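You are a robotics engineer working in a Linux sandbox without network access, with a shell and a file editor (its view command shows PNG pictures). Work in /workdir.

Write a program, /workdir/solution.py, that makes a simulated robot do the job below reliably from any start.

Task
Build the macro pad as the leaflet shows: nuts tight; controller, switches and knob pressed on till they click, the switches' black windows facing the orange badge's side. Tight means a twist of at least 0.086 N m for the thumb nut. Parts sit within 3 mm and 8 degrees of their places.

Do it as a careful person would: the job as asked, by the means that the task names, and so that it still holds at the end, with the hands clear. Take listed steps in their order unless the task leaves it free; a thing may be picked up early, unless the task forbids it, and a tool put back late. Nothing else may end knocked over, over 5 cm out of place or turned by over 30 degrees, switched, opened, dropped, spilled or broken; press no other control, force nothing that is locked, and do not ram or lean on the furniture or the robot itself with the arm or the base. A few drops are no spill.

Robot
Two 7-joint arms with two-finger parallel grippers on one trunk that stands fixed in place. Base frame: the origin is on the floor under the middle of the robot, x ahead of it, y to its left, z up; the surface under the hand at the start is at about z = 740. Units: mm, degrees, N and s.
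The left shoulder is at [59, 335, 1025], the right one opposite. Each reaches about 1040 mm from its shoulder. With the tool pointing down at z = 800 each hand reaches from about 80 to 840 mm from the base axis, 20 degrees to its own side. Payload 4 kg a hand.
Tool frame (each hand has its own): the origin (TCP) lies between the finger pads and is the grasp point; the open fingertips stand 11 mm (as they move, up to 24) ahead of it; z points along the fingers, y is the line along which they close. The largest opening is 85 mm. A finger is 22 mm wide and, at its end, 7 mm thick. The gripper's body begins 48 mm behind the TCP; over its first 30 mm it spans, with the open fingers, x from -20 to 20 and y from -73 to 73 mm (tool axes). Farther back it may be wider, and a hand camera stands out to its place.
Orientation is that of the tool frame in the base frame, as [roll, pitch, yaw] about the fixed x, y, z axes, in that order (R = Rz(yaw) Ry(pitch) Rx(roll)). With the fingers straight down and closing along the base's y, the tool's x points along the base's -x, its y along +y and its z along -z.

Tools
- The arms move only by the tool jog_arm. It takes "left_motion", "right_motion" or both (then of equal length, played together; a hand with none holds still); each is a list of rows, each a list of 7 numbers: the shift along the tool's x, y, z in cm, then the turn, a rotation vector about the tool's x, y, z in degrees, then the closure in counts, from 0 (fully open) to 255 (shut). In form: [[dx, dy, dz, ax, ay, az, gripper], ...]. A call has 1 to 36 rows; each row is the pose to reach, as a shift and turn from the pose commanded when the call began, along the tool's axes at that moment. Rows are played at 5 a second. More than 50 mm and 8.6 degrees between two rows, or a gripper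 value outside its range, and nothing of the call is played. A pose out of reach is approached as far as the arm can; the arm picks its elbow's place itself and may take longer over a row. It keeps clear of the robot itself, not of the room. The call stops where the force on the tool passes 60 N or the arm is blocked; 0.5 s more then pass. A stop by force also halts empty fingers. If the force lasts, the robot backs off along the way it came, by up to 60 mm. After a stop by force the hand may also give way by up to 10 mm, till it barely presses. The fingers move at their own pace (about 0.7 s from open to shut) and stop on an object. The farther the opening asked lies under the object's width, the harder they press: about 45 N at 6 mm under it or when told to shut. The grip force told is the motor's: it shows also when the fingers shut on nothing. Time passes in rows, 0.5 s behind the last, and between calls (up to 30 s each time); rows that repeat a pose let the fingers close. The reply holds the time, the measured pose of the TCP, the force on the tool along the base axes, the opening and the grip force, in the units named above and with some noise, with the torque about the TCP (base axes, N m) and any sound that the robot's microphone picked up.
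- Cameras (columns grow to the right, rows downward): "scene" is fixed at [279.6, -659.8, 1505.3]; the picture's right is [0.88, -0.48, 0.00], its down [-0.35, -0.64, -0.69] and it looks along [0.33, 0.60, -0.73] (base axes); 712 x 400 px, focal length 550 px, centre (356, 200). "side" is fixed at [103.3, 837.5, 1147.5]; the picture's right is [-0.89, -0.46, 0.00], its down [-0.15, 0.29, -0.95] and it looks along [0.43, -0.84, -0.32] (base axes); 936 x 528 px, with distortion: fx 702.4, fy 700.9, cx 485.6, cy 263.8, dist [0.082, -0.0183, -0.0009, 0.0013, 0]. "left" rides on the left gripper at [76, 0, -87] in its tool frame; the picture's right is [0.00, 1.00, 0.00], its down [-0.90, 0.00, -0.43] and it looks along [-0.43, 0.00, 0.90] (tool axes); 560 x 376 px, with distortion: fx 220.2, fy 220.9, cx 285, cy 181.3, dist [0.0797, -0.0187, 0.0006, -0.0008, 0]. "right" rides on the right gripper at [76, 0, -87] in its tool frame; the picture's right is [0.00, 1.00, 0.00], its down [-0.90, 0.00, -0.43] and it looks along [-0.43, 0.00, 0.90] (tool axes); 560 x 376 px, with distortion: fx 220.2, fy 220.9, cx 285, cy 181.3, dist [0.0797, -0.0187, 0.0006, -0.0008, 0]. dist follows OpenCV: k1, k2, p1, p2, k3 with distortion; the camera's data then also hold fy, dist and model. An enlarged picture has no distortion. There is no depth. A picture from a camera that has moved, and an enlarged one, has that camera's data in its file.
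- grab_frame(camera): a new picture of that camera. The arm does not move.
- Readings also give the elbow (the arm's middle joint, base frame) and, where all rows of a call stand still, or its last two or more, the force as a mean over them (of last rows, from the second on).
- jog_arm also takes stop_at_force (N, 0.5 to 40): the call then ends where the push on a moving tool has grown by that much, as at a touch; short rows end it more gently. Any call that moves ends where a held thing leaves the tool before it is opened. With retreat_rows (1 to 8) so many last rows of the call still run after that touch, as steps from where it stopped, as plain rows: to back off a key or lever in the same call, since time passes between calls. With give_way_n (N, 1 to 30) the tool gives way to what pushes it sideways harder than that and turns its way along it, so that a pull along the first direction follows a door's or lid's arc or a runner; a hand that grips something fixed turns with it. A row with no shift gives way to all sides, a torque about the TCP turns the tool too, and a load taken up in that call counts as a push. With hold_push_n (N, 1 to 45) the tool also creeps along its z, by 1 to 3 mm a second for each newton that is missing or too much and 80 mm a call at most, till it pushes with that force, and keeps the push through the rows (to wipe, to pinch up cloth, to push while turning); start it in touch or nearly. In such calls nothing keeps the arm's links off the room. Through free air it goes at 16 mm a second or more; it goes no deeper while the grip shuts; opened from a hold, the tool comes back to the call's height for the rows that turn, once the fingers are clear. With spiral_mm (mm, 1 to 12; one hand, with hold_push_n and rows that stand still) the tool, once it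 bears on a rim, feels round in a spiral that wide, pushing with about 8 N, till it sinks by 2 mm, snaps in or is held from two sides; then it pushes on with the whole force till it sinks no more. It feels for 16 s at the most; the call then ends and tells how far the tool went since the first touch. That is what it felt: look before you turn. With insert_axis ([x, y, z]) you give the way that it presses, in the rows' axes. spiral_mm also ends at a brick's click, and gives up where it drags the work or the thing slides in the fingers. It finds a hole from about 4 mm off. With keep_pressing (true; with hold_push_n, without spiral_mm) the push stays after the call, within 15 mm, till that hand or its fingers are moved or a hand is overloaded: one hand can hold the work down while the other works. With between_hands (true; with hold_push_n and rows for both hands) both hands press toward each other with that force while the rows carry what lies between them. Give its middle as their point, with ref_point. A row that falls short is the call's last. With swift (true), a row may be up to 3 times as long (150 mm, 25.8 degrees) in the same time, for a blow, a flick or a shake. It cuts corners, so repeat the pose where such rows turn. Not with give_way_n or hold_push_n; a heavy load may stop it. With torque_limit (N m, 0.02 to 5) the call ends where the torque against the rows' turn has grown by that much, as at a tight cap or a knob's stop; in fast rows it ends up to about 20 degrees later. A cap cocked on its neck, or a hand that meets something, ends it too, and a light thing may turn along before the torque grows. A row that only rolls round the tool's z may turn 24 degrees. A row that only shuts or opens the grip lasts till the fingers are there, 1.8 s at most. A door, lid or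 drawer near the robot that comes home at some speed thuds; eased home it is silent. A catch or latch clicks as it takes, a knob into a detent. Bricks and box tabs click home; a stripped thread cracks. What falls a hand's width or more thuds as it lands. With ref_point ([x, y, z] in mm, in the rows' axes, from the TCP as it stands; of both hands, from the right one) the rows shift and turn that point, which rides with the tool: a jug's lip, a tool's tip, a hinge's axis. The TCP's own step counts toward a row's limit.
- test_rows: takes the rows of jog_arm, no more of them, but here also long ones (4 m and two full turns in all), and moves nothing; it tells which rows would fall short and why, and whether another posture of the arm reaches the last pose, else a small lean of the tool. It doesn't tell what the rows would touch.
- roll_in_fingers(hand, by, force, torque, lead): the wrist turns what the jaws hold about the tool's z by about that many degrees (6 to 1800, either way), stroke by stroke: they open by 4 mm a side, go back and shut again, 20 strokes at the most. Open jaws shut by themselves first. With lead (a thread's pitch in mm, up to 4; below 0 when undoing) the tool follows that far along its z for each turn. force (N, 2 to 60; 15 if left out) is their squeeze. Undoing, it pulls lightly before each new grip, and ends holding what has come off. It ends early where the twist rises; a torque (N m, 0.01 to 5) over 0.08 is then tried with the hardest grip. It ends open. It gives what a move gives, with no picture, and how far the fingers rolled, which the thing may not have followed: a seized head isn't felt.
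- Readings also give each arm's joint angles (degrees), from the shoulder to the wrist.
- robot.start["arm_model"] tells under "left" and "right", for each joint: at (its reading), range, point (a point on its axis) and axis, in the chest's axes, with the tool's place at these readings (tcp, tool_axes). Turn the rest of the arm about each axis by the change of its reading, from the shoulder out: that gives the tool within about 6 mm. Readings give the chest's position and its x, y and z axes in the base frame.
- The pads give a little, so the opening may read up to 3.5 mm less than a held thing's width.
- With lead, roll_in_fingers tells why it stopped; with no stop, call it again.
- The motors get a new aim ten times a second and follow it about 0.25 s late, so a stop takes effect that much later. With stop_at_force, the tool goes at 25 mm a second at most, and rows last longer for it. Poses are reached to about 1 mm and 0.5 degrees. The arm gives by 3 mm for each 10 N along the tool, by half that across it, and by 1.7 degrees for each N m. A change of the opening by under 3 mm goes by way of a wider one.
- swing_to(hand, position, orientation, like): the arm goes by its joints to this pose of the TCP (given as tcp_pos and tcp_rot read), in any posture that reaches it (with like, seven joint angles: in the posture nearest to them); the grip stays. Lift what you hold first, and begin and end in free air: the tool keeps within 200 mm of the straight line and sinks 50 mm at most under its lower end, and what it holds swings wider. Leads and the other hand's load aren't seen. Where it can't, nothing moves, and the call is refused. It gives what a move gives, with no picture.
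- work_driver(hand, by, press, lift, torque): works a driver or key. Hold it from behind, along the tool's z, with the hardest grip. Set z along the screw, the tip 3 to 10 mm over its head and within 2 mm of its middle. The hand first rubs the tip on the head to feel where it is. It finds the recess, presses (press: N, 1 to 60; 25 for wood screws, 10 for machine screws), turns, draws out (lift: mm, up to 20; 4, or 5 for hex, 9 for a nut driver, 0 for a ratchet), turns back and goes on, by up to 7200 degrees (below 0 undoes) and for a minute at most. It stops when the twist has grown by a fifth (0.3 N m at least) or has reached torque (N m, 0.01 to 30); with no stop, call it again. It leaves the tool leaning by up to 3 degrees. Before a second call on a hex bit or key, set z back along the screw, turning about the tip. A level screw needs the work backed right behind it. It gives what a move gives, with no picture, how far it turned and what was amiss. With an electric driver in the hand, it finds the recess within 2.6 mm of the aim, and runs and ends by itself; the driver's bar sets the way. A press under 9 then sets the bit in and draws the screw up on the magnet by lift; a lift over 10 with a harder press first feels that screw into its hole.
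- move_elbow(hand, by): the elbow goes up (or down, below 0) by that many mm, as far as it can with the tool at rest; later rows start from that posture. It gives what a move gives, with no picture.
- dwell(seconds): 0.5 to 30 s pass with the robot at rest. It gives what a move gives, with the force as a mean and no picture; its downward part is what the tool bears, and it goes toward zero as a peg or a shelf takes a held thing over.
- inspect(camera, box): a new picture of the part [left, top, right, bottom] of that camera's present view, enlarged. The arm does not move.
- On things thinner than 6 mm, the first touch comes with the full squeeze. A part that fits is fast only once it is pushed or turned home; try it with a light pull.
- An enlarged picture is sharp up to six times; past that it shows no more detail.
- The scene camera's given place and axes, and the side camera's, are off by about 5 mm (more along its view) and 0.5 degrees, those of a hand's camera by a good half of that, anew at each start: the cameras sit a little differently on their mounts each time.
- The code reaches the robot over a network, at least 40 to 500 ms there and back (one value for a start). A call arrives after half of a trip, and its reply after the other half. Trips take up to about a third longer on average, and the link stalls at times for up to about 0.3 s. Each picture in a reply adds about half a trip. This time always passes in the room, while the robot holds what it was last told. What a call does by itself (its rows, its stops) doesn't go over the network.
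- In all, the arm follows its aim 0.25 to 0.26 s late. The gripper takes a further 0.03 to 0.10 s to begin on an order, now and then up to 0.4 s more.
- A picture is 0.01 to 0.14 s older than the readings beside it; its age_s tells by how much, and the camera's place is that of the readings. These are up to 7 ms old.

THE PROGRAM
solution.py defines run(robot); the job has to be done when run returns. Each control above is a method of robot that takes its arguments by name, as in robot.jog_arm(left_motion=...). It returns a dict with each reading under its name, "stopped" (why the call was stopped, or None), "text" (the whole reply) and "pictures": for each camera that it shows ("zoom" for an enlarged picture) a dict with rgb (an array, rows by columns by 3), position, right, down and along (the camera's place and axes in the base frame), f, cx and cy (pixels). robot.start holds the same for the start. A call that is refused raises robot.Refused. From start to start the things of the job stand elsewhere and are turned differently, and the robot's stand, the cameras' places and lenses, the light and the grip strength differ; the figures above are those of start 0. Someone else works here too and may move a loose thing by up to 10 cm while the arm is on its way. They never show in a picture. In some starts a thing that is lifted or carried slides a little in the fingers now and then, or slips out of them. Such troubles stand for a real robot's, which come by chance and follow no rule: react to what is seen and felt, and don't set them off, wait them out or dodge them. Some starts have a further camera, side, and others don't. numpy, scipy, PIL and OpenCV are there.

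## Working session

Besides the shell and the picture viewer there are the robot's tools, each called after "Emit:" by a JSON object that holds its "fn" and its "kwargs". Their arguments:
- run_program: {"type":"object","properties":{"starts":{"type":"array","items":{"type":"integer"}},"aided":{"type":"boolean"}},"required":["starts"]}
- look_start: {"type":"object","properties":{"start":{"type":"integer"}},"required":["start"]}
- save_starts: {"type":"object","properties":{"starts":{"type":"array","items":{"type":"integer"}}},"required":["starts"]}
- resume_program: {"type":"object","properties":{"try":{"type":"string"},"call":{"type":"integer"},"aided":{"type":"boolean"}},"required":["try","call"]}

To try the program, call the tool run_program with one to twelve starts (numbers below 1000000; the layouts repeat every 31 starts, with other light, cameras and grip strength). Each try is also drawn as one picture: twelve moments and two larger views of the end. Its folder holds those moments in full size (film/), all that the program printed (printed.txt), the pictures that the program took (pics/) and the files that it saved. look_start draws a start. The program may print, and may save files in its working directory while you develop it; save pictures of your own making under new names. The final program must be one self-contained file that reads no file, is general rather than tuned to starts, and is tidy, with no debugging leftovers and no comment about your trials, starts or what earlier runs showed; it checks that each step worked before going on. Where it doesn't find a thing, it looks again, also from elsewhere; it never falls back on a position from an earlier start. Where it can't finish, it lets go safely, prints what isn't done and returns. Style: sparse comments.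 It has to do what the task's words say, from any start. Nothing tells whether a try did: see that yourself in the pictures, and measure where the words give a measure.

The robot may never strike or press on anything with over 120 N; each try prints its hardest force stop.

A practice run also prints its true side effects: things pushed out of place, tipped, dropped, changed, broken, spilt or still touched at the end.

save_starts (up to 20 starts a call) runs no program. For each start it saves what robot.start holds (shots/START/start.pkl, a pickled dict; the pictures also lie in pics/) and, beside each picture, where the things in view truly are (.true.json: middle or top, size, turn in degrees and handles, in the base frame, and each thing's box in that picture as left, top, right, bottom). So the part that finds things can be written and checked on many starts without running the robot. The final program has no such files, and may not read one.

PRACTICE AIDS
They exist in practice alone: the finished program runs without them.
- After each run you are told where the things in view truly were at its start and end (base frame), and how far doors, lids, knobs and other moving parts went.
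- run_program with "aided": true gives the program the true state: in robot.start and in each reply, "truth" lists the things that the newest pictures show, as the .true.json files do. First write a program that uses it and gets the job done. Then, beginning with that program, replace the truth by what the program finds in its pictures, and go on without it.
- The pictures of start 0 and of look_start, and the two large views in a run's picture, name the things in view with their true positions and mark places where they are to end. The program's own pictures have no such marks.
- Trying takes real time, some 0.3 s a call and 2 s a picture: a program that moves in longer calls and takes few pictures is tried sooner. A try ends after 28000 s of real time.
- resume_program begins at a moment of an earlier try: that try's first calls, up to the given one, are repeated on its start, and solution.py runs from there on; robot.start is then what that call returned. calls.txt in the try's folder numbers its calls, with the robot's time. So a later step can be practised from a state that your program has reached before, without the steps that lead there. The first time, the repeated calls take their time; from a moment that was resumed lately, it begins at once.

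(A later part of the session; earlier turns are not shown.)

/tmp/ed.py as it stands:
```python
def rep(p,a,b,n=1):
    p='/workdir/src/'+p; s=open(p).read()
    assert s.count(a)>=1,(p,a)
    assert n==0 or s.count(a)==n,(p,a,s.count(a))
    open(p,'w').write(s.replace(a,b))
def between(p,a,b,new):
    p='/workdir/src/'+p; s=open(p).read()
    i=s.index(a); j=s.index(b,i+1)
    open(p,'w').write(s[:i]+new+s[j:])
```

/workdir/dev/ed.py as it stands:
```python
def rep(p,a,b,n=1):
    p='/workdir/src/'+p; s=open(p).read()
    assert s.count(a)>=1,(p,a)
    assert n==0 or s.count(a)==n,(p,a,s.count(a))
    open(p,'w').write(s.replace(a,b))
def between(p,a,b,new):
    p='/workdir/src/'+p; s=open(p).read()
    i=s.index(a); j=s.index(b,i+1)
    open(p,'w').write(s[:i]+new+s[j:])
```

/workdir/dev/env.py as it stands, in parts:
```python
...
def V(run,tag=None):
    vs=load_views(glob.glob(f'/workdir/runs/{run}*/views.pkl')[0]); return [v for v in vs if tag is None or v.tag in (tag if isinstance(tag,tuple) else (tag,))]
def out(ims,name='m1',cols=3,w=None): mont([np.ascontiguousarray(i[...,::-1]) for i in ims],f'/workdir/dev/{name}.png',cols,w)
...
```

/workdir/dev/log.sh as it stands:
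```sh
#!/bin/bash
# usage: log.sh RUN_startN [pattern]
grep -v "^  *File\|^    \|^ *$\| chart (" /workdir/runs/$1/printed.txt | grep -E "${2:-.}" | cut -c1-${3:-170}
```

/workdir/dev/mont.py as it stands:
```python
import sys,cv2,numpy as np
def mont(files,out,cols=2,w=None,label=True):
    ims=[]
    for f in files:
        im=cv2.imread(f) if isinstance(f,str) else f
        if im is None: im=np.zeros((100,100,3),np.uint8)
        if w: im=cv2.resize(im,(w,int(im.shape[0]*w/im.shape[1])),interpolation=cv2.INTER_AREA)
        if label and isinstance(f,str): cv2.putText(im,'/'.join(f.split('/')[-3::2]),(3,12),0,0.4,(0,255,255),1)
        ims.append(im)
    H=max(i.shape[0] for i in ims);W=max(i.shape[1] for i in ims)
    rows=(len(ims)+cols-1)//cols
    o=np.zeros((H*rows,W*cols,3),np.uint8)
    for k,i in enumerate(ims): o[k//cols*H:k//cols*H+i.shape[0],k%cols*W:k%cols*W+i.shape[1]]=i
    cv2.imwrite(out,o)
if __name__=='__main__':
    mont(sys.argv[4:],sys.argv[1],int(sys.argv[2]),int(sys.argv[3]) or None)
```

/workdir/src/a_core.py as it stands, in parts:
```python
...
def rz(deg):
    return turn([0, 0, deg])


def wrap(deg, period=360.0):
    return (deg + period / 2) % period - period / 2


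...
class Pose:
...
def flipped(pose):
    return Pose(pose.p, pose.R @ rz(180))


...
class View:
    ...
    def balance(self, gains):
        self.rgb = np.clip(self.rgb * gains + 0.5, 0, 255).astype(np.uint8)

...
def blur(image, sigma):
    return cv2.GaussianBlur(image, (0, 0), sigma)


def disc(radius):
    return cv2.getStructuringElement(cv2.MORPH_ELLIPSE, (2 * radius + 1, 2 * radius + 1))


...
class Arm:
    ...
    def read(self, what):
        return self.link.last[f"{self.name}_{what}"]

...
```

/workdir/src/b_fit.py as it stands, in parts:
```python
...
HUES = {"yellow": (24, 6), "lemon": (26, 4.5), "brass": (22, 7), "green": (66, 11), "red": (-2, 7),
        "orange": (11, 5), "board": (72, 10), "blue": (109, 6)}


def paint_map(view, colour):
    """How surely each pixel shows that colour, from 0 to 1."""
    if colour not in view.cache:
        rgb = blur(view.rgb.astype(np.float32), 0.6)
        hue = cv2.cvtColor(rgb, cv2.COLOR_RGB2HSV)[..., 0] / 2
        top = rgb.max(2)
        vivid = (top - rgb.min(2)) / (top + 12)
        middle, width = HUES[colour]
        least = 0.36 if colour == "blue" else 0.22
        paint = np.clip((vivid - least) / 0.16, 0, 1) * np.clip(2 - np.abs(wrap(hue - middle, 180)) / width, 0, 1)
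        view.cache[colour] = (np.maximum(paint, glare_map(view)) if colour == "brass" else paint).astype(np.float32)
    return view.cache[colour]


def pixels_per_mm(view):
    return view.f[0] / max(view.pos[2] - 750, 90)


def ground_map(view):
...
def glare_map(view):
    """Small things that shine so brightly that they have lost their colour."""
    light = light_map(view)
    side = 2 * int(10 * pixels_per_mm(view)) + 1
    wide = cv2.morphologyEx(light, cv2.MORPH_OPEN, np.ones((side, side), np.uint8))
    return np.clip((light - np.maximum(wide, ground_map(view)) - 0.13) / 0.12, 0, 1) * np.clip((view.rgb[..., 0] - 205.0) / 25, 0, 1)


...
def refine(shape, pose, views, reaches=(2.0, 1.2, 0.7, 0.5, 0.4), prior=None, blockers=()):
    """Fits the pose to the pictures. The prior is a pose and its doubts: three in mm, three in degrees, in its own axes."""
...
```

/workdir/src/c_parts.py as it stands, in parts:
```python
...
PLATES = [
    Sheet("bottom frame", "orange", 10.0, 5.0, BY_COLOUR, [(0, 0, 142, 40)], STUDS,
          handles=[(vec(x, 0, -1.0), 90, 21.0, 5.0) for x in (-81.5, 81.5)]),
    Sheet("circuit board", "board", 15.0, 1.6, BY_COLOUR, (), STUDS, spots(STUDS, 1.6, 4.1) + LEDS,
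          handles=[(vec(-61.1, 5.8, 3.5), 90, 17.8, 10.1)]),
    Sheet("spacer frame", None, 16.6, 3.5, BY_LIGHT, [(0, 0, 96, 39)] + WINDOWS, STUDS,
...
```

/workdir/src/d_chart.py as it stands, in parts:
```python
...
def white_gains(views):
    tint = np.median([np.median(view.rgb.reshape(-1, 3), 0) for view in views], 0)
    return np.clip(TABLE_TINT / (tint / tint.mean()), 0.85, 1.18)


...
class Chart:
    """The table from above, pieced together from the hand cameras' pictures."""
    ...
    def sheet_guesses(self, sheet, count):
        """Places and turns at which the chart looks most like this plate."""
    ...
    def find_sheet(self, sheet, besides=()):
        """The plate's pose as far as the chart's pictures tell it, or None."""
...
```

```bash
cd /workdir && cat dev/env.py dev/mock.py dev/truth.py; ls runs | tail -20
```

```text
import glob,sys
sys.path.insert(0,'/workdir/dev')
from mont import mont
for _f in sorted(glob.glob('/workdir/src/*.py'))+['/workdir/dev/dbg.py']: exec(compile(open(_f).read(),_f,'exec'))
def V(run,tag=None):
    vs=load_views(glob.glob(f'/workdir/runs/{run}*/views.pkl')[0]); return [v for v in vs if tag is None or v.tag in (tag if isinstance(tag,tuple) else (tag,))]
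def out(ims,name='m1',cols=3,w=None): mont([np.ascontiguousarray(i[...,::-1]) for i in ims],f'/workdir/dev/{name}.png',cols,w)
def overlay(v,shape,pose,half=None,k=2,reach=.5):
    im=cv2.resize(v.rgb,None,fx=k,fy=k,interpolation=cv2.INTER_CUBIC)
    im=(255*(im/255.)**.7).astype(np.uint8)
    at,ac,gap,cl=edge_gaps(shape,pose,v,reach)
    for p,c,g in zip((v.project(at)+.5)*k-.5,cl,gap): cv2.circle(im,tuple(np.round(p).astype(int).tolist()),1,(255,0,255) if c>.5 and abs(g)<.25 else (0,255,255),-1)
    if half:
        c=((v.project(pose(shape.middle)))*k).astype(int); h=half*k
        im=cv2.copyMakeBorder(im,h,h,h,h,0); c=np.clip(c,0,np.array(im.shape[1::-1])-2*h); im=im[c[1]:c[1]+2*h,c[0]:c[0]+2*h]
    return im
def fit_dims(make,x0,sets,iters=4,**kw):
    x=dict(x0); keys=list(x)
    for it in range(iters):
        sh=make(**x)
        for s in sets: s[0]=refine(sh,s[0],s[1],reaches=(1,.6,.4),prior=s[2] if len(s)>2 else None)[0]
        def cost(sh):
            c=0;n=0
            for s in sets:
                p=refine(sh,s[0],s[1],reaches=(.5,),prior=s[2] if len(s)>2 else None)[0]
                for v in s[1]:
                    _,_,g,cl=edge_gaps(sh,p,v,.6); c+=(cl*np.exp(-.5*(g/.2)**2)-.5).sum()
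            return -c
        for k in keys:
            d=[-.4,-.2,-.1,0,.1,.2,.4]; cs=[cost(make(**{**x,k:x[k]+e})) for e in d]; x[k]=round(x[k]+d[int(np.argmin(cs))],2)
        print(x,min(cs))
    return x
def old_views(s,tag):
    out=[]
    for d in pickle.load(open(f'/workdir/runs/007_start{s}/shots.pkl','rb')):
        if d['tag']==tag:
            v=View(d); v.tool=Pose(d['tcp'],d['R']); v.opening=d['opening']; v.hand=d['hand']; v.truth=d.get('truth'); out.append(v)
    return out
def mosaic(vs,z=740,step=1.0):
    g=level_grid((620,0),z,step,int(760/step),int(1200/step))
    best=np.full(g.shape[:2],-1e9); im=np.zeros((*g.shape[:2],3),np.uint8)
    for v in vs:
        c,m=v.sample(g)
        d=g-v.pos; sc=-np.linalg.norm(d[...,:2],axis=-1)/np.abs(d[...,2])+np.minimum(m,30)/100
        sc[(m<1)|(d@v.axes[2]<0)]=-1e9
        k=sc>best; im[k]=c[k]; best[k]=sc[k]
    return im[::-1,::-1].copy()
def surveys(keys=None):
    sets={}
    for s in keys or (32,34,38,43,4,5,8,9,13):
        vs=V(f'019_start{s}','survey') if s>31 else old_views(s,'survey')
        for h in ('left','right'):
            g=white_gains([v for v in vs if v.hand==h])
            for v in vs:
                if v.hand==h: v.balance(g)
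        sets[s]=vs
    return sets
def draw_chart(ch,poses=()):
    im=mosaic(ch.views,748)
    px=lambda p:(int(600-p[1]),int(380-(p[0]-620)))
    g=level_grid((620,0),0,1,760,1200)[::-1,::-1]
    im[(ch.room[ch.cell(g)]<=0)&(grow(ch.room[ch.cell(g)]>0,1))]=(0,255,255)
    c=ch.card_height(g)>0; im[c]=im[c]*vec(1,.6,.6)
    for s in ch.sightings:
        sh,o=max(s.odds.items(),key=lambda x:x[1])
        cv2.circle(im,px(s.point),14,(255,0,255),1); cv2.putText(im,f"{sh.name[0].upper()}{o*100:.0f}",np.add(px(s.point),(14,5)).tolist(),0,.55,(255,0,0),2)
    for p in poses:
        if p is None: continue
        cv2.polylines(im,[np.array([px(q) for q in p([(92,28,0),(-92,28,0),(-92,-28,0),(92,-28,0)])])],True,(255,0,255),1); cv2.circle(im,px(p((82,0,0))),5,(255,0,255),-1)
    return im
def pairs(run):
    d=glob.glob(f'/workdir/runs/{run}*')[0]; vs=load_views(d+'/views.pkl'); out=[]
    with open(d+'/pairs.pkl','rb') as f:
        while True:
            try: a,b,p,o=pickle.load(f)
            except EOFError: return out
            out.append((vs[a],vs[b],p,o))
def crop(v,p,half=22,n=110):
    pt=Patch(v,p,None,half,2*half/n); return v.sample(pt.grid)[0][:n,:n].copy()
def crop_fit(v,shape,pose,half=20,n=120):
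    p=pose(shape.middle); pt=Patch(v,p,None,half,2*half/n); im=v.sample(pt.grid)[0][:n,:n].copy()
    im=(255*(im/255.)**.7).astype(np.uint8)
    at,ac,gap,cl=edge_gaps(shape,pose,v,.5); d=at-v.pos
    uv=d@pt.axes.T*(norm(p-v.pos)/(d@pt.sight))[:,None]/pt.step+pt.n
    for (x,y),c,g in zip(np.round(uv).astype(int),cl,gap):
        if 0<=x<n and 0<=y<n: im[y,x]=(255,0,255) if c>.5 and abs(g)<.3 else (0,255,255)
    return im
import sys,os
os.chdir('/tmp')
exec(open('/workdir/dev/env.py').read())
from truth import truth
class Mock:
    class Refused(Exception): pass
    def __init__(s,n):
        s.start=pickle.load(open(f'/workdir/shots/{n%31}/start.pkl','rb')); s.r={k:v for k,v in s.start.items() if k!='pictures'}
        s.pose={h:Pose(s.r[h+'_tcp_pos'],Rotation.from_euler('xyz',s.r[h+'_tcp_rot'],degrees=True).as_matrix()) for h in('left','right')}
        s.r['right_joint angles']=s.r['left_joint angles']=[0,30,0,90,0,70,17]; s.width=0; s.job=None; s.tw={}; s.bad=0
    def jog_arm(s,**k):
        for h in ('left','right'):
            rows=k.get(h+'_motion')
            if not rows: continue
            assert len(rows)<=36
            arm=next(a for a in s.job.arms if a.name==h)
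            prev=s.pose[h]; base=prev
            for r in rows:
                q=base@Pose(vec(*r[:3])*10,turn(r[3:6]))
                assert norm(q.p-prev.p)<50 and norm(rotvec(q.R@prev.R.T))<8.6,(norm(q.p-prev.p),norm(rotvec(q.R@prev.R.T)))
                t=arm.twist(q); t0=s.tw.get(h,t); t=t0+wrap(t-t0); s.tw[h]=t
                st=norm(q.p-q.R[:,2]*WRIST-arm.shoulder); b=angle(arm.forearm(q),EZ)
                if not -9<t<335 or st>729 or not 12<b<118: s.bad+=1; print('   BAD',h,q.p,round(t),round(st),round(b))
                prev=q
            s.pose[h]=q; s.r[h+'_tcp_pos']=q.p.tolist(); s.r[h+'_tcp_rot']=Rotation.from_matrix(q.R).as_euler('xyz',degrees=True).tolist()
            s.r[h+'_opening']=max((255-r[6])/3,s.width if s.width else 0)
        s.r['time']+=len(rows or k['left_motion'])/5+.8
        return {**s.r,'stopped':'x' if k.get('stop_at_force') in(3,) else None,'text':'snap' if k.get('stop_at_force')==8 else ''}
    def inspect(s,camera,box):
        s.r['time']+=2
        z=560/(box[2]-box[0]); return {'text':'','pictures':{'zoom':dict(rgb=np.full((376,560,3),128,np.uint8),f=220*z,cx=(285-box[0])*z,cy=(181-box[1])*z)}}
    def roll_in_fingers(s,**k): return {**s.r,'stopped':'x','text':'torque asked','fingers rolled':2100}
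def trial(n,vs,small=True):
    m=Mock(n); job=Builder(m); m.job=job; T=truth(n)
    job.chart=Chart(740,vs); job.table=740.
    true={}
    for sh in PLATES+[BASE]:
        t=next(t for t in T if sh.name in t['name']); R=rz(t['yaw'])
        if t['tilt']: R=R@turn([0,t['tilt']*(1 if R[0,0]>0 else -1),0])
        true[sh]=Pose((*t['centre'][:2],t['foot_top_z'][0]+(8.5 if t['tilt'] else 0)),R)
    def measure(arm,sheet,guess):
        print('   guess err',sheet.name,guess.p-true[sheet].p,wrap(guess.yaw-true[sheet].yaw,180)); return true[sheet],job.view_ends(arm,sheet,true[sheet])
    job.measure=measure
    take=job.take
    def take2(arm,thing,pose,grip): m.width=grip.width; take(arm,thing,pose,grip)
    job.take=take2
    let=job.let_go
    def let2(arm,*a):
        if arm.load in true: true[arm.load]=(arm.pose@arm.held).level().at_height(740)
        else: last[0]=(arm.pose@arm.held)
        m.width=0; let(arm,*a)
    job.let_go=let2; last=[None]
    globals()['refine']=lambda shape,pose,*a,**k:(pose,1. if pose.tilt<.1 and abs(pose.p[2]-740-getattr(shape,'seat',0))<.1 else .9)
    job.survey=lambda:None
    job.place_base()
    for sh in PLATES: job.lay_plate(sh)
    rng=np.random.default_rng(n)
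    def find_part(slot):
        sh=slot.shape
        if last[0] is None:
            R=rz(rng.uniform(0,360))@turn([rng.choice([0,0,0,20,30,72,110,119,140]) if sh.folds==4 else 0,0,0])@rz(90*rng.integers(4))
            p=Pose((rng.uniform(340,760),rng.uniform(-420,265),0),R)
            while beyond(job.pad,p.p+EZ*740)<25 or job.chart.card_height(p.p,25)>0: p=Pose((rng.uniform(340,830),rng.uniform(-420,265),0),R)
        else:
            p=last[0]
            if p.tilt<35: p=p.level()
        p=p.raised(740-p(sh.corners)[:,2].min()); last[0]=None
        print('  part',sh.name,p)
        arm=job.handiest(p.p,(job.pad@slot.pose).p); a=job.peek(arm,p.p,3.2); job.peek(arm,p.p,3.6,unlike=a); return arm,p,a
    job.find_part=find_part; job.feel_for_hole=lambda *a:None; job.press_at=lambda *a:(0,True)
    for slot in SLOTS if small else (): last[0]=None; job.fit_part(slot); m.width=0
    job.finish(); print('RESULT',n,'time',m.r['time'],'bad',m.bad)
_refine=refine
keys=[int(a) for a in sys.argv[1:]]
for n,vs in surveys(keys).items():
    refine=_refine
    try: trial(n,vs)
    except Exception: traceback.print_exc()
import json,glob,numpy as np
def truth(s):
    T={}
    for f in glob.glob(f'/workdir/shots/{s%31}/pics/*.true.json'):
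        d=json.load(open(f))
        for t in (d if isinstance(d,list) else d.get('things',d)): T[(t['name'],tuple(t['centre']))]=t
    return list(T.values())
018_start0
019_start32
019_start34
019_start38
019_start43
020_start36
020_start39
020_start40
020_start44
021_start0
021_start13
021_start3
021_start7
022_start0
023_start7
024_start7
025_start0
025_start13
025_start3
025_start7
```

```bash
cd /workdir && dev/log.sh 025_start7 "switch plate|laid|TROUBLE|STEP|held|SLIP" 200 | tail -60; echo; dev/log.sh 025_start13 "switch plate|laid|TROUBLE|STEP|held|SLIP" 200 | tail -30
```

```text
[0 0s] STEP 0 survey of the table call 0
[18 19s] STEP 1 calibration of the left camera call 18
[34 54s] STEP 2 calibration of the right camera call 34
[50 91s] STEP 3 steel base call 50
[61 131s]    SLIP stopped in row 7 (left hand): the held thing left the tool; the commanded pose i [[561.2, 63.4, 826.3], [359.6, -443.4, 929.7]]
[61 131s] TROUBLE the steel base slipped out of the fingers
[98 205s] STEP 4 bottom frame call 98
[109 227s] held <[ 0.05 -0.06 -0.46] tilt 0.4 yaw -0.3> 0.97 1 pad <[ 0.19  0.42 -0.  ] tilt 0.0 yaw 0.2> 0.76 view 44
[118 241s] laid <[ 0.25 -0.27 -0.17] tilt 0.2 yaw 0.2> 0.98 ends [-0.28 -0.07]
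[118 241s] STEP 5 circuit board call 118
[128 264s] held <[-0.98  0.02 -0.48] tilt 0.3 yaw 0.1> 0.93 1 pad <[-0.6  -0.03  0.01] tilt 0.0 yaw -0.0> 0.89 view 49
[137 279s] laid <[ 0.16 -0.43 -0.18] tilt 0.6 yaw 0.0> 0.92 ends [-0.18 -0.18]
[137 279s] STEP 6 spacer frame call 137
[147 300s] held <[-0.13  0.05 -0.09] tilt 0.1 yaw 0.1> 0.93 1 pad <[ 0.95 -0.52  0.02] tilt 0.0 yaw -0.1> 0.89 view 54
[161 320s] laid <[-0.01 -0.14  0.51] tilt 0.0 yaw -0.2> 0.96 ends [0.48 0.54]
[161 320s] STEP 7 switch plate call 161
[166 336s] switch plate <[855.44 256.91 751.89] tilt 0.8 yaw -89.3> scores [0.9, 0.72] from guess [0.83 0.   0.18]
[179 367s] switch plate <[599.82 252.9  751.25] tilt 0.6 yaw 90.4> scores [0.58, 0.53, 0.41, 0.42, 0.58, 0.53] from guess [-0.58 -0.59 -0.65]
switch plate: the switch plate is not where it was seen
[179 367s] TROUBLE the switch plate is not where it was seen
[207 414s] switch plate <[600.05 252.75 751.57] tilt 0.1 yaw 90.4> scores [0.6, 0.53, 0.3, 0.32, 0.3, 0.3] from guess [ 0.14  0.08 -0.54]
[214 430s] held <[-0.17  0.07 -0.18] tilt 0.3 yaw 0.1> 0.68 7 pad <[ 0.04 -0.15  0.02] tilt 0.0 yaw -0.3> 0.94 view 77
[228 450s] laid <[ 0.52 -0.26 -0.67] tilt 0.5 yaw -0.4> 0.52 ends [-0.76 -0.59]
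switch plate: the switch plate does not lie flat on the stack
[228 450s] TROUBLE the switch plate does not lie flat on the stack
[256 494s] switch plate <[420.9  129.72 759.34] tilt 0.9 yaw -118.5> scores [0.28, 0.3, 0.33, 0.31, 0.28, 0.29] from guess [ -8.57 -17.09  -1.63]
switch plate: the switch plate is not where it was seen
[256 494s] TROUBLE the switch plate is not where it was seen
[284 538s] switch plate <[420.91 129.68 759.57] tilt 0.4 yaw 61.4> scores [0.29, 0.27, 0.29, 0.27, 0.31, 0.31] from guess [ -8.07 -16.83  -0.76]
switch plate: the switch plate is not where it was seen
[284 538s] TROUBLE the switch plate is not where it was seen
[312 583s] switch plate <[421.08 129.58 759.44] tilt 0.9 yaw 61.5> scores [0.27, 0.29, 0.3, 0.3, 0.22, 0.2] from guess [ -8.46 -17.39  -1.41]
switch plate: the switch plate is not where it was seen
[312 583s] TROUBLE the switch plate is not where it was seen
[340 627s] switch plate <[421.04 129.79 759.26] tilt 0.9 yaw -118.6> scores [0.28, 0.29, 0.32, 0.31, 0.28, 0.29] from guess [ -8.41 -17.35  -2.15]
switch plate: the switch plate is not where it was seen
[340 627s] TROUBLE the switch plate is not where it was seen
[368 670s] switch plate <[420.8  129.39 759.45] tilt 1.0 yaw 61.5> scores [0.28, 0.3, 0.32, 0.33, 0.24, 0.21] from guess [ -8.62 -17.5   -1.11]
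switch plate: the switch plate is not where it was seen
[368 670s] TROUBLE the switch plate is not where it was seen
[396 712s] switch plate <[420.83 129.41 759.57] tilt 1.2 yaw -118.5> scores [0.28, 0.28, 0.32, 0.31, 0.24, 0.21] from guess [ -8.83 -17.54  -1.7 ]
switch plate: the switch plate is not where it was seen
[396 712s] TROUBLE the switch plate is not where it was seen
LEFT ['switch plate', 'survey of the small parts', 'thumb nut 1', 'thumb nut 2', 'thumb nut 3', 'thumb nut 4', 'controller', 'green switch 1', 'green switch 2', 'yellow switch 1', 'yellow switch 2', '

[159 299s] TROUBLE the spacer frame slipped out of the fingers
[187 339s] TROUBLE the spacer frame is not where it was seen
[222 395s] held <[-0.55  0.1  -0.1 ] tilt 0.3 yaw -0.1> 0.87 7 pad <[0.08 0.1  0.  ] tilt 0.0 yaw 0.1> 0.85 view 88
[231 407s] laid <[-0.46 -0.26  0.28] tilt 0.2 yaw 0.2> 0.94 ends [0.28 0.28]
[231 407s] STEP 7 switch plate call 231
[235 414s] switch plate <[796.7  213.42 751.14] tilt 1.1 yaw -97.5> scores [0.58, 0.48, 0.41, 0.4, 0.3, 0.29] from guess [ 0.61  0.27 -1.67]
switch plate: the switch plate is not where it was seen
[235 414s] TROUBLE the switch plate is not where it was seen
[263 456s] switch plate <[796.79 213.24 751.76] tilt 0.7 yaw -97.5> scores [0.56, 0.46, 0.29, 0.32, 0.29, 0.28] from guess [-0.15  0.09  0.05]
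switch plate: the switch plate is not where it was seen
[263 456s] TROUBLE the switch plate is not where it was seen
[291 500s] switch plate <[797.02 213.33 751.47] tilt 0.5 yaw -97.3> scores [0.59, 0.48, 0.29, 0.29, 0.29, 0.28] from guess [ 1.01  0.14 -1.54]
switch plate: the switch plate is not where it was seen
[291 500s] TROUBLE the switch plate is not where it was seen
[319 541s] switch plate <[796.87 213.43 751.54] tilt 0.4 yaw -97.4> scores [0.58, 0.47, 0.28, 0.28, 0.3, 0.29] from guess [ 1.15  0.44 -1.25]
switch plate: the switch plate is not where it was seen
[319 541s] TROUBLE the switch plate is not where it was seen
[347 581s] switch plate <[796.86 213.55 751.66] tilt 0.5 yaw -97.5> scores [0.59, 0.47, 0.31, 0.3, 0.31, 0.29] from guess [ 0.38  0.18 -0.7 ]
switch plate: the switch plate is not where it was seen
[347 581s] TROUBLE the switch plate is not where it was seen
[375 622s] switch plate <[797.   213.44 751.51] tilt 0.2 yaw -97.4> scores [0.57, 0.46, 0.4, 0.39, 0.29, 0.27] from guess [ 0.33  0.2  -0.35]
switch plate: the switch plate is not where it was seen
[375 622s] TROUBLE the switch plate is not where it was seen
[403 662s] switch plate <[796.99 213.31 751.78] tilt 0.3 yaw -97.4> scores [0.6, 0.48, 0.29, 0.29, 0.3, 0.29] from guess [ 0.22 -0.1  -0.21]
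switch plate: the switch plate is not where it was seen
[403 662s] TROUBLE the switch plate is not where it was seen
[431 704s] switch plate <[797.   213.46 751.53] tilt 0.5 yaw -97.3> scores [0.58, 0.47, 0.37, 0.38, 0.58, 0.47] from guess [ 0.22  0.59 -0.04]
switch plate: the switch plate is not where it was seen
[431 704s] TROUBLE the switch plate is not where it was seen
LEFT ['switch plate', 'survey of the small parts', 'thumb nut 1', 'thumb nut 2', 'thumb nut 3', 'thumb nut 4', 'controller', 'green switch 1', 'green switch 2', 'yellow switch 1', 'yellow switch 2', '
```

```bash
cd /workdir && cat > dev/t.py <<'E'
exec(open('/workdir/dev/env.py').read())
vs=V('025_start7'); w=V('025_start13'); z=V('025_start0')
print([(v.n,v.tag) for v in vs[55:82]])
sel=[vs[57],vs[59],vs[60],vs[77],vs[78],vs[79],w[-1],w[-2],z[79]]
ims=[]
for v in sel:
    ims.append(v.rgb)
    
for v in sel:
    rgb=blur(v.rgb.astype(np.float32),.6); l=np.log(rgb+12)
    ex=l[...,2]-(l[...,0]+l[...,1])/2
    ims.append(cv2.applyColorMap(np.clip(ex*255,0,255).astype(np.uint8),cv2.COLORMAP_JET)[...,::-1])
out(ims,'m1',6,300)
E
python3 dev/t.py
```

```text
[(55, 'peek<view_ends'), (56, 'peek<view_ends'), (57, 'peek<view_ends'), (58, 'peek<view_ends'), (59, 'peek<view_ends'), (60, 'peek<view_ends'), (61, 'survey<take_stock'), (62, 'survey<take_stock'), (63, 'survey<take_stock'), (64, 'survey<take_stock'), (65, 'survey<take_stock'), (66, 'survey<take_stock'), (67, 'survey<take_stock'), (68, 'survey<take_stock'), (69, 'survey<take_stock'), (70, 'survey<take_stock'), (71, 'survey<take_stock'), (72, 'survey<take_stock'), (73, 'peek<view_ends'), (74, 'peek<view_ends'), (75, 'peek<view_ends'), (76, 'peek<view_ends'), (77, 'check_held_plate<lower_plate'), (78, 'peek<view_ends'), (79, 'peek<view_ends'), (80,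 'survey<take_stock'), (81, 'survey<take_stock')]
```

View /workdir/dev/m1.png

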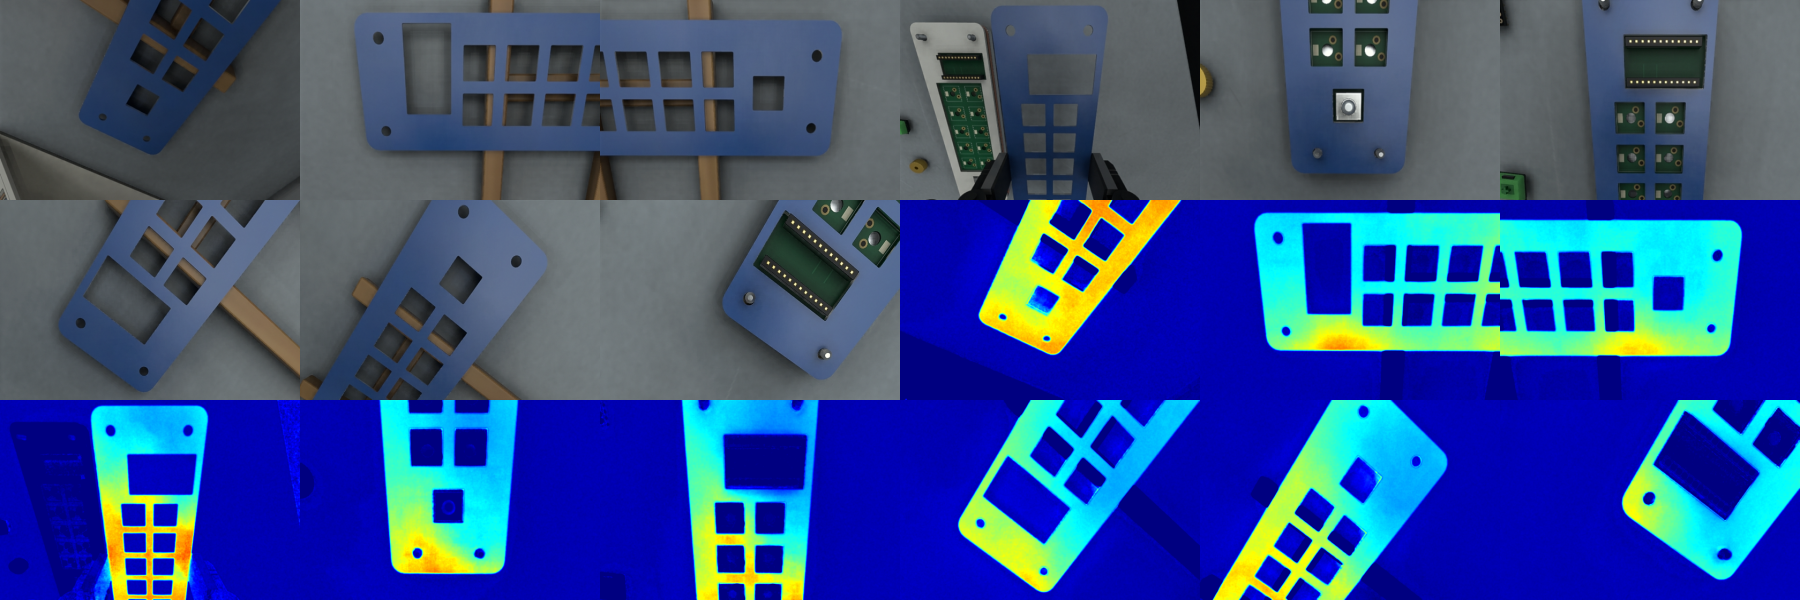

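```bash
cd /workdir/dev && python3 - <<'E'
from ed import *
between('b_fit.py','def paint_map(view, colour):','def pixels_per_mm','''def paint_map(view, colour):
    """How surely each pixel shows that colour, from 0 to 1."""
    if colour not in view.cache:
        rgb = blur(view.rgb.astype(np.float32), 0.6)
        if colour == "blue":
            excess = np.log(rgb + 12) @ np.float32([-0.5, -0.5, 1]) - 0.09
            paint = np.clip(1.2 * excess / np.maximum(cv2.dilate(excess, disc(3)), 0.16), 0, 1)
        else:
            hue = cv2.cvtColor(rgb, cv2.COLOR_RGB2HSV)[..., 0] / 2
            top = rgb.max(2)
            vivid = (top - rgb.min(2)) / (top + 12)
            middle, width = HUES[colour]
            paint = np.clip((vivid - 0.22) / 0.16, 0, 1) * np.clip(2 - np.abs(wrap(hue - middle, 180)) / width, 0, 1)
        view.cache[colour] = (np.maximum(paint, glare_map(view)) if colour == "brass" else paint).astype(np.float32)
    return view.cache[colour]


''')
rep('b_fit.py',', "blue": (109, 6)}','}')
E
cd /workdir; cat > dev/t.py <<'E'
exec(open('/workdir/dev/env.py').read())
vs=V('025_start7'); w=V('025_start13'); z=V('025_start0')
P=PLATES[-1]
cases=[(vs[57:59],Pose((855.44,256.91,751.89),rz(-89.3))),(vs[59:61],Pose((599.82,252.9,751.25),rz(90.4))),(vs[78:80],Pose((429.3,146.8,760),rz(61.5))),(w[-2:],Pose((797,213.4,751.5),rz(-97.3)))]
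ims=[]
for views,g in cases:
    for st in (g,flipped(g)):
        p,s=refine(P,st,views,(6,4,2.5,1.5,.8,.5),(st,(9,9,5,6,6,9))); print(p,round(s,2))
    ims+=[np.dstack([paint_map(v,'blue')*255]*3).astype(np.uint8) for v in views]
for run,a in(('025_start7',80),('025_start0',0),('025_start13',0),('025_start3',0)):
    s=[v for v in V(run) if v.tag.startswith('survey') and v.n>=a][:12]
    if a==0:
        for h in ('left','right'):
            g=white_gains([v for v in s if v.hand==h])
            for v in s:
                if v.hand==h: v.balance(g)
    ch=Chart(740,s); print(run,ch.find_sheet(P),[(round(a,2),b.p) for a,b in ch.sheet_guesses(P,3)])
    ims.append(np.dstack([ch.layer['blue'][::-1,::-1]*255]*3).astype(np.uint8))
out(ims,'m1',4,400)
E
python3 dev/t.py
```

```text
<[855.39 256.9  752.15] tilt 0.8 yaw -89.2> 0.9
<[855.43 256.87 752.09] tilt 0.8 yaw 90.8> 0.72
<[599.82 252.77 751.75] tilt 0.2 yaw 90.4> 0.83
<[599.83 252.78 751.72] tilt 0.1 yaw -89.6> 0.72
<[429.95 146.14 760.17] tilt 0.3 yaw 61.1> 0.48
<[429.93 146.12 760.12] tilt 0.4 yaw -118.9> 0.48
<[796.93 213.38 752.29] tilt 0.4 yaw -97.3> 0.89
<[796.91 213.37 752.25] tilt 0.2 yaw 82.7> 0.71
[0 0s] switch plate chart (0.64, 0.85, <[411.6  113.   760.55] tilt 0.6 yaw 61.4>)
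025_start7 <[411.6  113.   760.55] tilt 0.6 yaw 61.4> [(0.64, array([414., 112., 748.])), (0.54, array([428., 140., 748.])), (0.49, array([400.,  84., 748.]))]
[0 0s] switch plate chart (0.66, 0.89, <[715.43 317.89 756.35] tilt 1.5 yaw -78.0>)
025_start0 <[715.43 317.89 756.35] tilt 1.5 yaw -78.0> [(0.66, array([718., 318., 748.])), (0.54, array([726., 288., 748.])), (0.46, array([712., 348., 748.]))]
[0 0s] switch plate chart (0.7, 0.8, <[795.57 214.22 754.5 ] tilt 0.8 yaw -97.4>)
025_start13 <[795.57 214.22 754.5 ] tilt 0.8 yaw -97.4> [(0.7, array([800., 214., 748.])), (0.54, array([798., 182., 748.])), (0.46, array([804., 244., 748.]))]
[0 0s] switch plate chart (0.59, 0.72, <[745.12 320.79 756.68] tilt 0.8 yaw -105.6>)
025_start3 <[745.12 320.79 756.68] tilt 0.8 yaw -105.6> [(0.59, array([750., 320., 748.])), (0.48, array([742., 290., 748.])), (0.4, array([758., 350., 748.]))]
```

View /workdir/dev/m1.png

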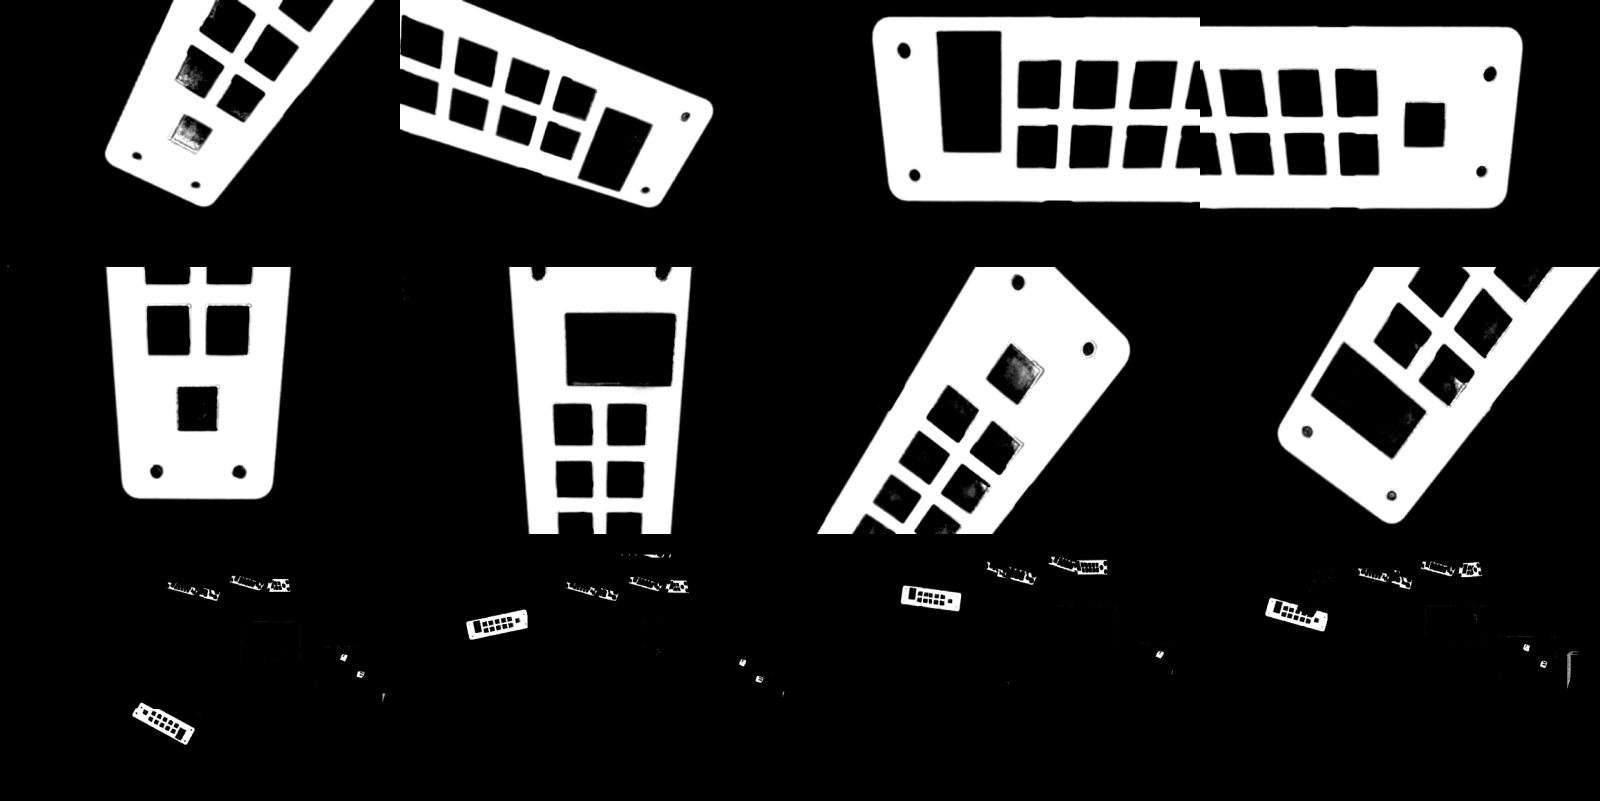

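```bash
cd /workdir && dev/log.sh 025_start3 "" 190 | sed -n '/STEP 13/,$p' | grep -v SOUND | head -120
```

```text
[255 758s] STEP 13 controller call 255
[260 769s] examined [ 745.71 -230.7   749.9 ] [(np.float64(1.01), 'controller')] <[ 745.07 -231.14  744.84] tilt 0.1 yaw -26.4> views 74
[260 769s] grip right final cost 0.0 4.58 lean 0.0 at [ 0.  -6.7  5. ] crowd 0.01
[264 777s] took False -0.24 opening 17.8 force 33.1 off [ 0.55 -0.59  0.14]
[267 782s] held [-0.4   0.11 -0.04] tilt 0.5 score 0.97 agree 0.78 view 76
[268 782s] slot controller <[-0.11 -0.98 -0.02] tilt 0.0 yaw 0.7> 0.71 view 77
[268 782s] marks [ 0.06  0.11 -0.  ] 0.97
[275 792s] pressed 8 [-0.13 -0.01  0.24] [-0.1  0.1  0.9]
[277 794s] STEP 14 green switch 1 call 277
[281 799s] examined [524.84 -48.14 749.9 ] [(np.float64(0.96), 'green switch')] <[524.66 -48.3  748.67] tilt 0.0 yaw -2.0> views 78
[281 799s] grip right final cost 0.0 7.61 lean 0.0 at [0.  0.  3.7] crowd 0.0
[285 811s] took False -0.34 opening 11.2 force 40.0 off [0.27 0.39 0.14]
[288 816s] held [-0.19 -0.02 -0.  ] tilt 0.58 score 0.74 agree 0.53 view 80
[289 816s] slot green switch 1 <[-0.08 -0.04  0.  ] tilt 0.0 yaw 0.0> 0.82 view 81
[294 824s] pressed 8 [-0.23  0.63  0.46] [-0.1 -0.8  0.5]
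[296 826s] STEP 15 green switch 2 call 296
[300 832s] examined [ 530.47 -258.23  749.9 ] [(np.float64(0.92), 'green switch')] <[ 530.28 -258.31  748.66] tilt 0.0 yaw 50.6> views 82
[300 832s] grip right moving cost 30.41 31.53 lean 38.0 at [0.  0.  0.4] crowd 0.0
[303 840s] took False -0.21 opening 15.5 force 39.0 off [-0.04  0.89  0.05]
[306 848s] set down -0.1 lean 37.9 opening 15.5
[312 856s] examined [ 482.73 -193.55  749.9 ] [(np.float64(0.97), 'green switch')] <[ 482.66 -193.65  748.15] tilt 0.0 yaw -45.5> views 84
[312 856s] grip right final cost 0.0 4.25 lean 0.0 at [0.  0.  3.7] crowd 0.0
[315 864s] took False -0.04 opening 10.6 force 39.9 off [0.15 0.2  0.24]
[318 868s] held [-0.28 -0.02 -0.01] tilt 0.58 score 0.73 agree 0.53 view 86
[319 868s] slot green switch 2 <[-0.07  0.34 -0.01] tilt 0.0 yaw -0.1> 0.84 view 87
[326 878s] pressed 8 [-0.24  0.35  0.96] [ 0.1 -0.8  1.2]
[328 881s] STEP 16 yellow switch 1 call 328
[332 885s] examined [494.34  33.89 749.9 ] [(np.float64(0.92), 'yellow switch')] <[494.22  33.72 748.5 ] tilt 0.0 yaw -141.0> views 88
[332 885s] grip right final cost 0.0 1.77 lean 0.0 at [0.  0.  3.7] crowd 0.0
[335 892s] took False -0.24 opening 11.3 force 39.7 off [0.13 0.77 0.24]
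[338 896s] held [-0.45 -0.02 -0.01] tilt 0.58 score 0.78 agree 0.67 view 90
[339 896s] slot yellow switch 1 <[ 0.24 -0.46  0.  ] tilt 0.0 yaw 0.0> 0.73 view 91
[346 906s] pressed 8 [0.07 0.7  0.46] [0.4 0.3 0.1]
[348 908s] STEP 17 yellow switch 2 call 348
[352 913s] examined [ 444.84 -145.18  749.9 ] [(np.float64(0.99), 'yellow switch')] <[ 444.71 -145.33  748.42] tilt 0.1 yaw 32.9> views 92
[352 913s] grip right moving cost 27.98 28.43 lean 12.0 at [0.  0.  0.4] crowd 0.0
[355 921s] took False 0.29 opening 15.7 force 34.0 off [ 0.43  0.61 -0.49]
[358 925s] set down 0.0 lean 12.2 opening 15.7
[364 932s] examined [ 421.98 -206.4   749.9 ] [(np.float64(0.99), 'yellow switch')] <[ 421.86 -206.61  748.02] tilt 0.1 yaw 15.1> views 94
[364 932s] grip right final cost 0.0 5.92 lean 0.0 at [0.  0.  3.7] crowd 0.0
[367 941s] took False -0.74 opening 11.3 force 40.2 off [0.03 0.12 0.24]
[370 946s] held [-0.27 -0.02 -0.01] tilt 0.48 score 0.74 agree 0.66 view 96
[371 946s] slot yellow switch 2 <[-0.3   0.27  0.  ] tilt 0.0 yaw -0.1> 0.89 view 97
[378 957s] pressed 8 [-0.18  0.35  0.76] [0.2 0.9 1.1]
[380 959s] STEP 18 yellow switch 3 call 380
[384 964s] examined [475.5  115.95 749.9 ] [(np.float64(1.0), 'yellow switch')] <[475.45 115.79 747.98] tilt 0.0 yaw 90.8> views 98
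[384 964s] grip right moving cost 27.5 27.84 lean 0.0 at [0.  0.  0.4] crowd 0.0
[387 970s] took False -0.38 opening 15.4 force 40.1 off [ 0.32 -0.24  0.18]
[390 975s] set down 0.1 lean 0.1 opening 15.4
[396 982s] examined [434.1  160.87 749.9 ] [(np.float64(1.01), 'yellow switch')] <[434.2  160.69 748.63] tilt 0.0 yaw 105.1> views 100
[396 982s] grip right final cost 0.0 8.5 lean 0.0 at [0.  0.  3.7] crowd 0.0
[400 994s] took False -0.54 opening 10.6 force 39.4 off [-0.16 -0.98 -0.26]
[403 1000s] held [ 0.7  -0.    0.02] tilt 0.49 score 0.65 agree 0.71 view 102
[404 1000s] slot yellow switch 3 <[ 0.07 -0.18 -0.01] tilt 0.0 yaw 0.1> 0.82 view 103
[411 1010s] pressed 8 [0.2  0.66 0.93] [-0.2 -0.3 -0.2]
[413 1012s] STEP 19 yellow switch 4 call 413
[417 1018s] examined [ 518.22 -146.26  749.9 ] [(np.float64(0.91), 'yellow switch')] <[ 518.16 -146.42  749.31] tilt 0.0 yaw -140.9> views 104
[417 1018s] grip right final cost 0.0 1.71 lean 0.0 at [0.  0.  3.7] crowd 0.0
[420 1025s] took False -0.34 opening 10.3 force 39.7 off [ 0.44 -0.31 -0.46]
[423 1028s] held [-0.24 -0.02 -0.  ] tilt 0.6 score 0.7 agree 0.7 view 106
[424 1028s] slot yellow switch 4 <[ 0.37 -0.19 -0.01] tilt 0.0 yaw 0.0> 0.8 view 107
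[431 1038s] pressed 8 [0.24 0.72 0.75] [-0.7 -0.1  0.6]
[433 1041s] STEP 20 yellow switch 5 call 433
[437 1046s] examined [462.43 -41.28 749.9 ] [(np.float64(1.0), 'yellow switch')] <[462.33 -41.42 748.41] tilt 0.0 yaw -89.3> views 108
[437 1046s] grip right final cost 0.0 0.94 lean 0.0 at [0.  0.  3.7] crowd 0.0
[440 1052s] took False -0.44 opening 10.9 force 39.9 off [0.11 0.07 0.04]
[443 1055s] held [-0.2  -0.02 -0.01] tilt 0.36 score 0.81 agree 0.81 view 110
[444 1055s] slot yellow switch 5 <[-0.26  0.65  0.  ] tilt 0.0 yaw -0.0> 0.81 view 111
[447 1061s] pressed 8 [0.24 0.12 1.66] [-0.8 -0.4  2.6]
[448 1063s] pressed 16 [-0.01  0.37  1.16] [0.4 0.1 1.6]
[450 1065s] STEP 21 yellow switch 6 call 450
[454 1071s] examined [ 595.92 -272.68  749.9 ] [(np.float64(0.99), 'yellow switch')] <[ 595.87 -272.86  748.61] tilt 0.1 yaw 37.4> views 112
[454 1071s] grip right moving cost 31.48 32.96 lean 12.0 at [0.  0.  0.4] crowd 0.01
[457 1078s] took False 0.06 opening 15.0 force 31.6 off [ 0.37 -0.24  0.11]
[460 1083s] set down 0.0 lean 11.9 opening 14.4
[466 1090s] examined [ 482.17 -193.84  749.9 ] [(np.float64(1.0), 'yellow switch')] <[ 481.97 -193.95  748.73] tilt 0.0 yaw 73.7> views 114
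[466 1090s] grip right final cost 0.0 8.39 lean 0.0 at [0.  0.  3.7] crowd 0.0
[470 1102s] took False -0.14 opening 10.4 force 40.2 off [ 0.16 -0.71 -0.96]
[471 1103s]    SLIP stopped in row 2 (right hand): the held thing left the tool; the commanded pose  [[358.1, 445.4, 930.3], [480.7, -194.1, 781.5]]
yellow switch 6: the yellow switch slipped out of the fingers
[471 1103s] TROUBLE the yellow switch slipped out of the fingers
[496 1139s] pad <[-0.31 -0.09 -0.16] tilt 0.0 yaw 0.1> 0.75
[501 1149s] examined [ 484.24 -194.17  749.9 ] [(np.float64(0.93), 'yellow switch')] <[ 485.82 -194.62  748.19] tilt 29.4 yaw 74.3> views 130
[501 1149s] grip right moving cost 27.5 27.79 lean 0.79 at [0.  0.  0.4] crowd 0.0
[504 1157s] took False -0.24 opening 15.7 force 34.4 off [-0.39  0.27 -0.04]
[507 1164s] set down 0.35 lean 29.54 opening 15.7
[513 1171s] examined [ 463.73 -115.24  749.9 ] [(np.float64(1.01), 'yellow switch')] <[ 463.72 -115.45  748.47] tilt 0.1 yaw 15.0> views 132
[513 1171s] grip right final cost 0.0 5.68 lean 0.0 at [0.  0.  3.7] crowd 0.0
[516 1180s] took False -0.54 opening 11.0 force 39.6 off [-0.18 -0.41 -0.16]
[519 1185s] held [ 0.18 -0.02  0.01] tilt 0.51 score 0.68 agree 0.73 view 134
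[520 1185s] slot yellow switch 6 <[ 0.36 -0.16 -0.  ] tilt 0.0 yaw -0.2> 0.81 view 135
[523 1191s] pressed 8 [-0.05  0.27  1.54] [-0.3 -0.1  2.1]
[524 1192s] pressed 16 [0.01 0.56 0.84] [0.4 0.3 0.5]
[526 1195s] STEP 22 yellow switch 7 call 526
[532 1206s] END
```

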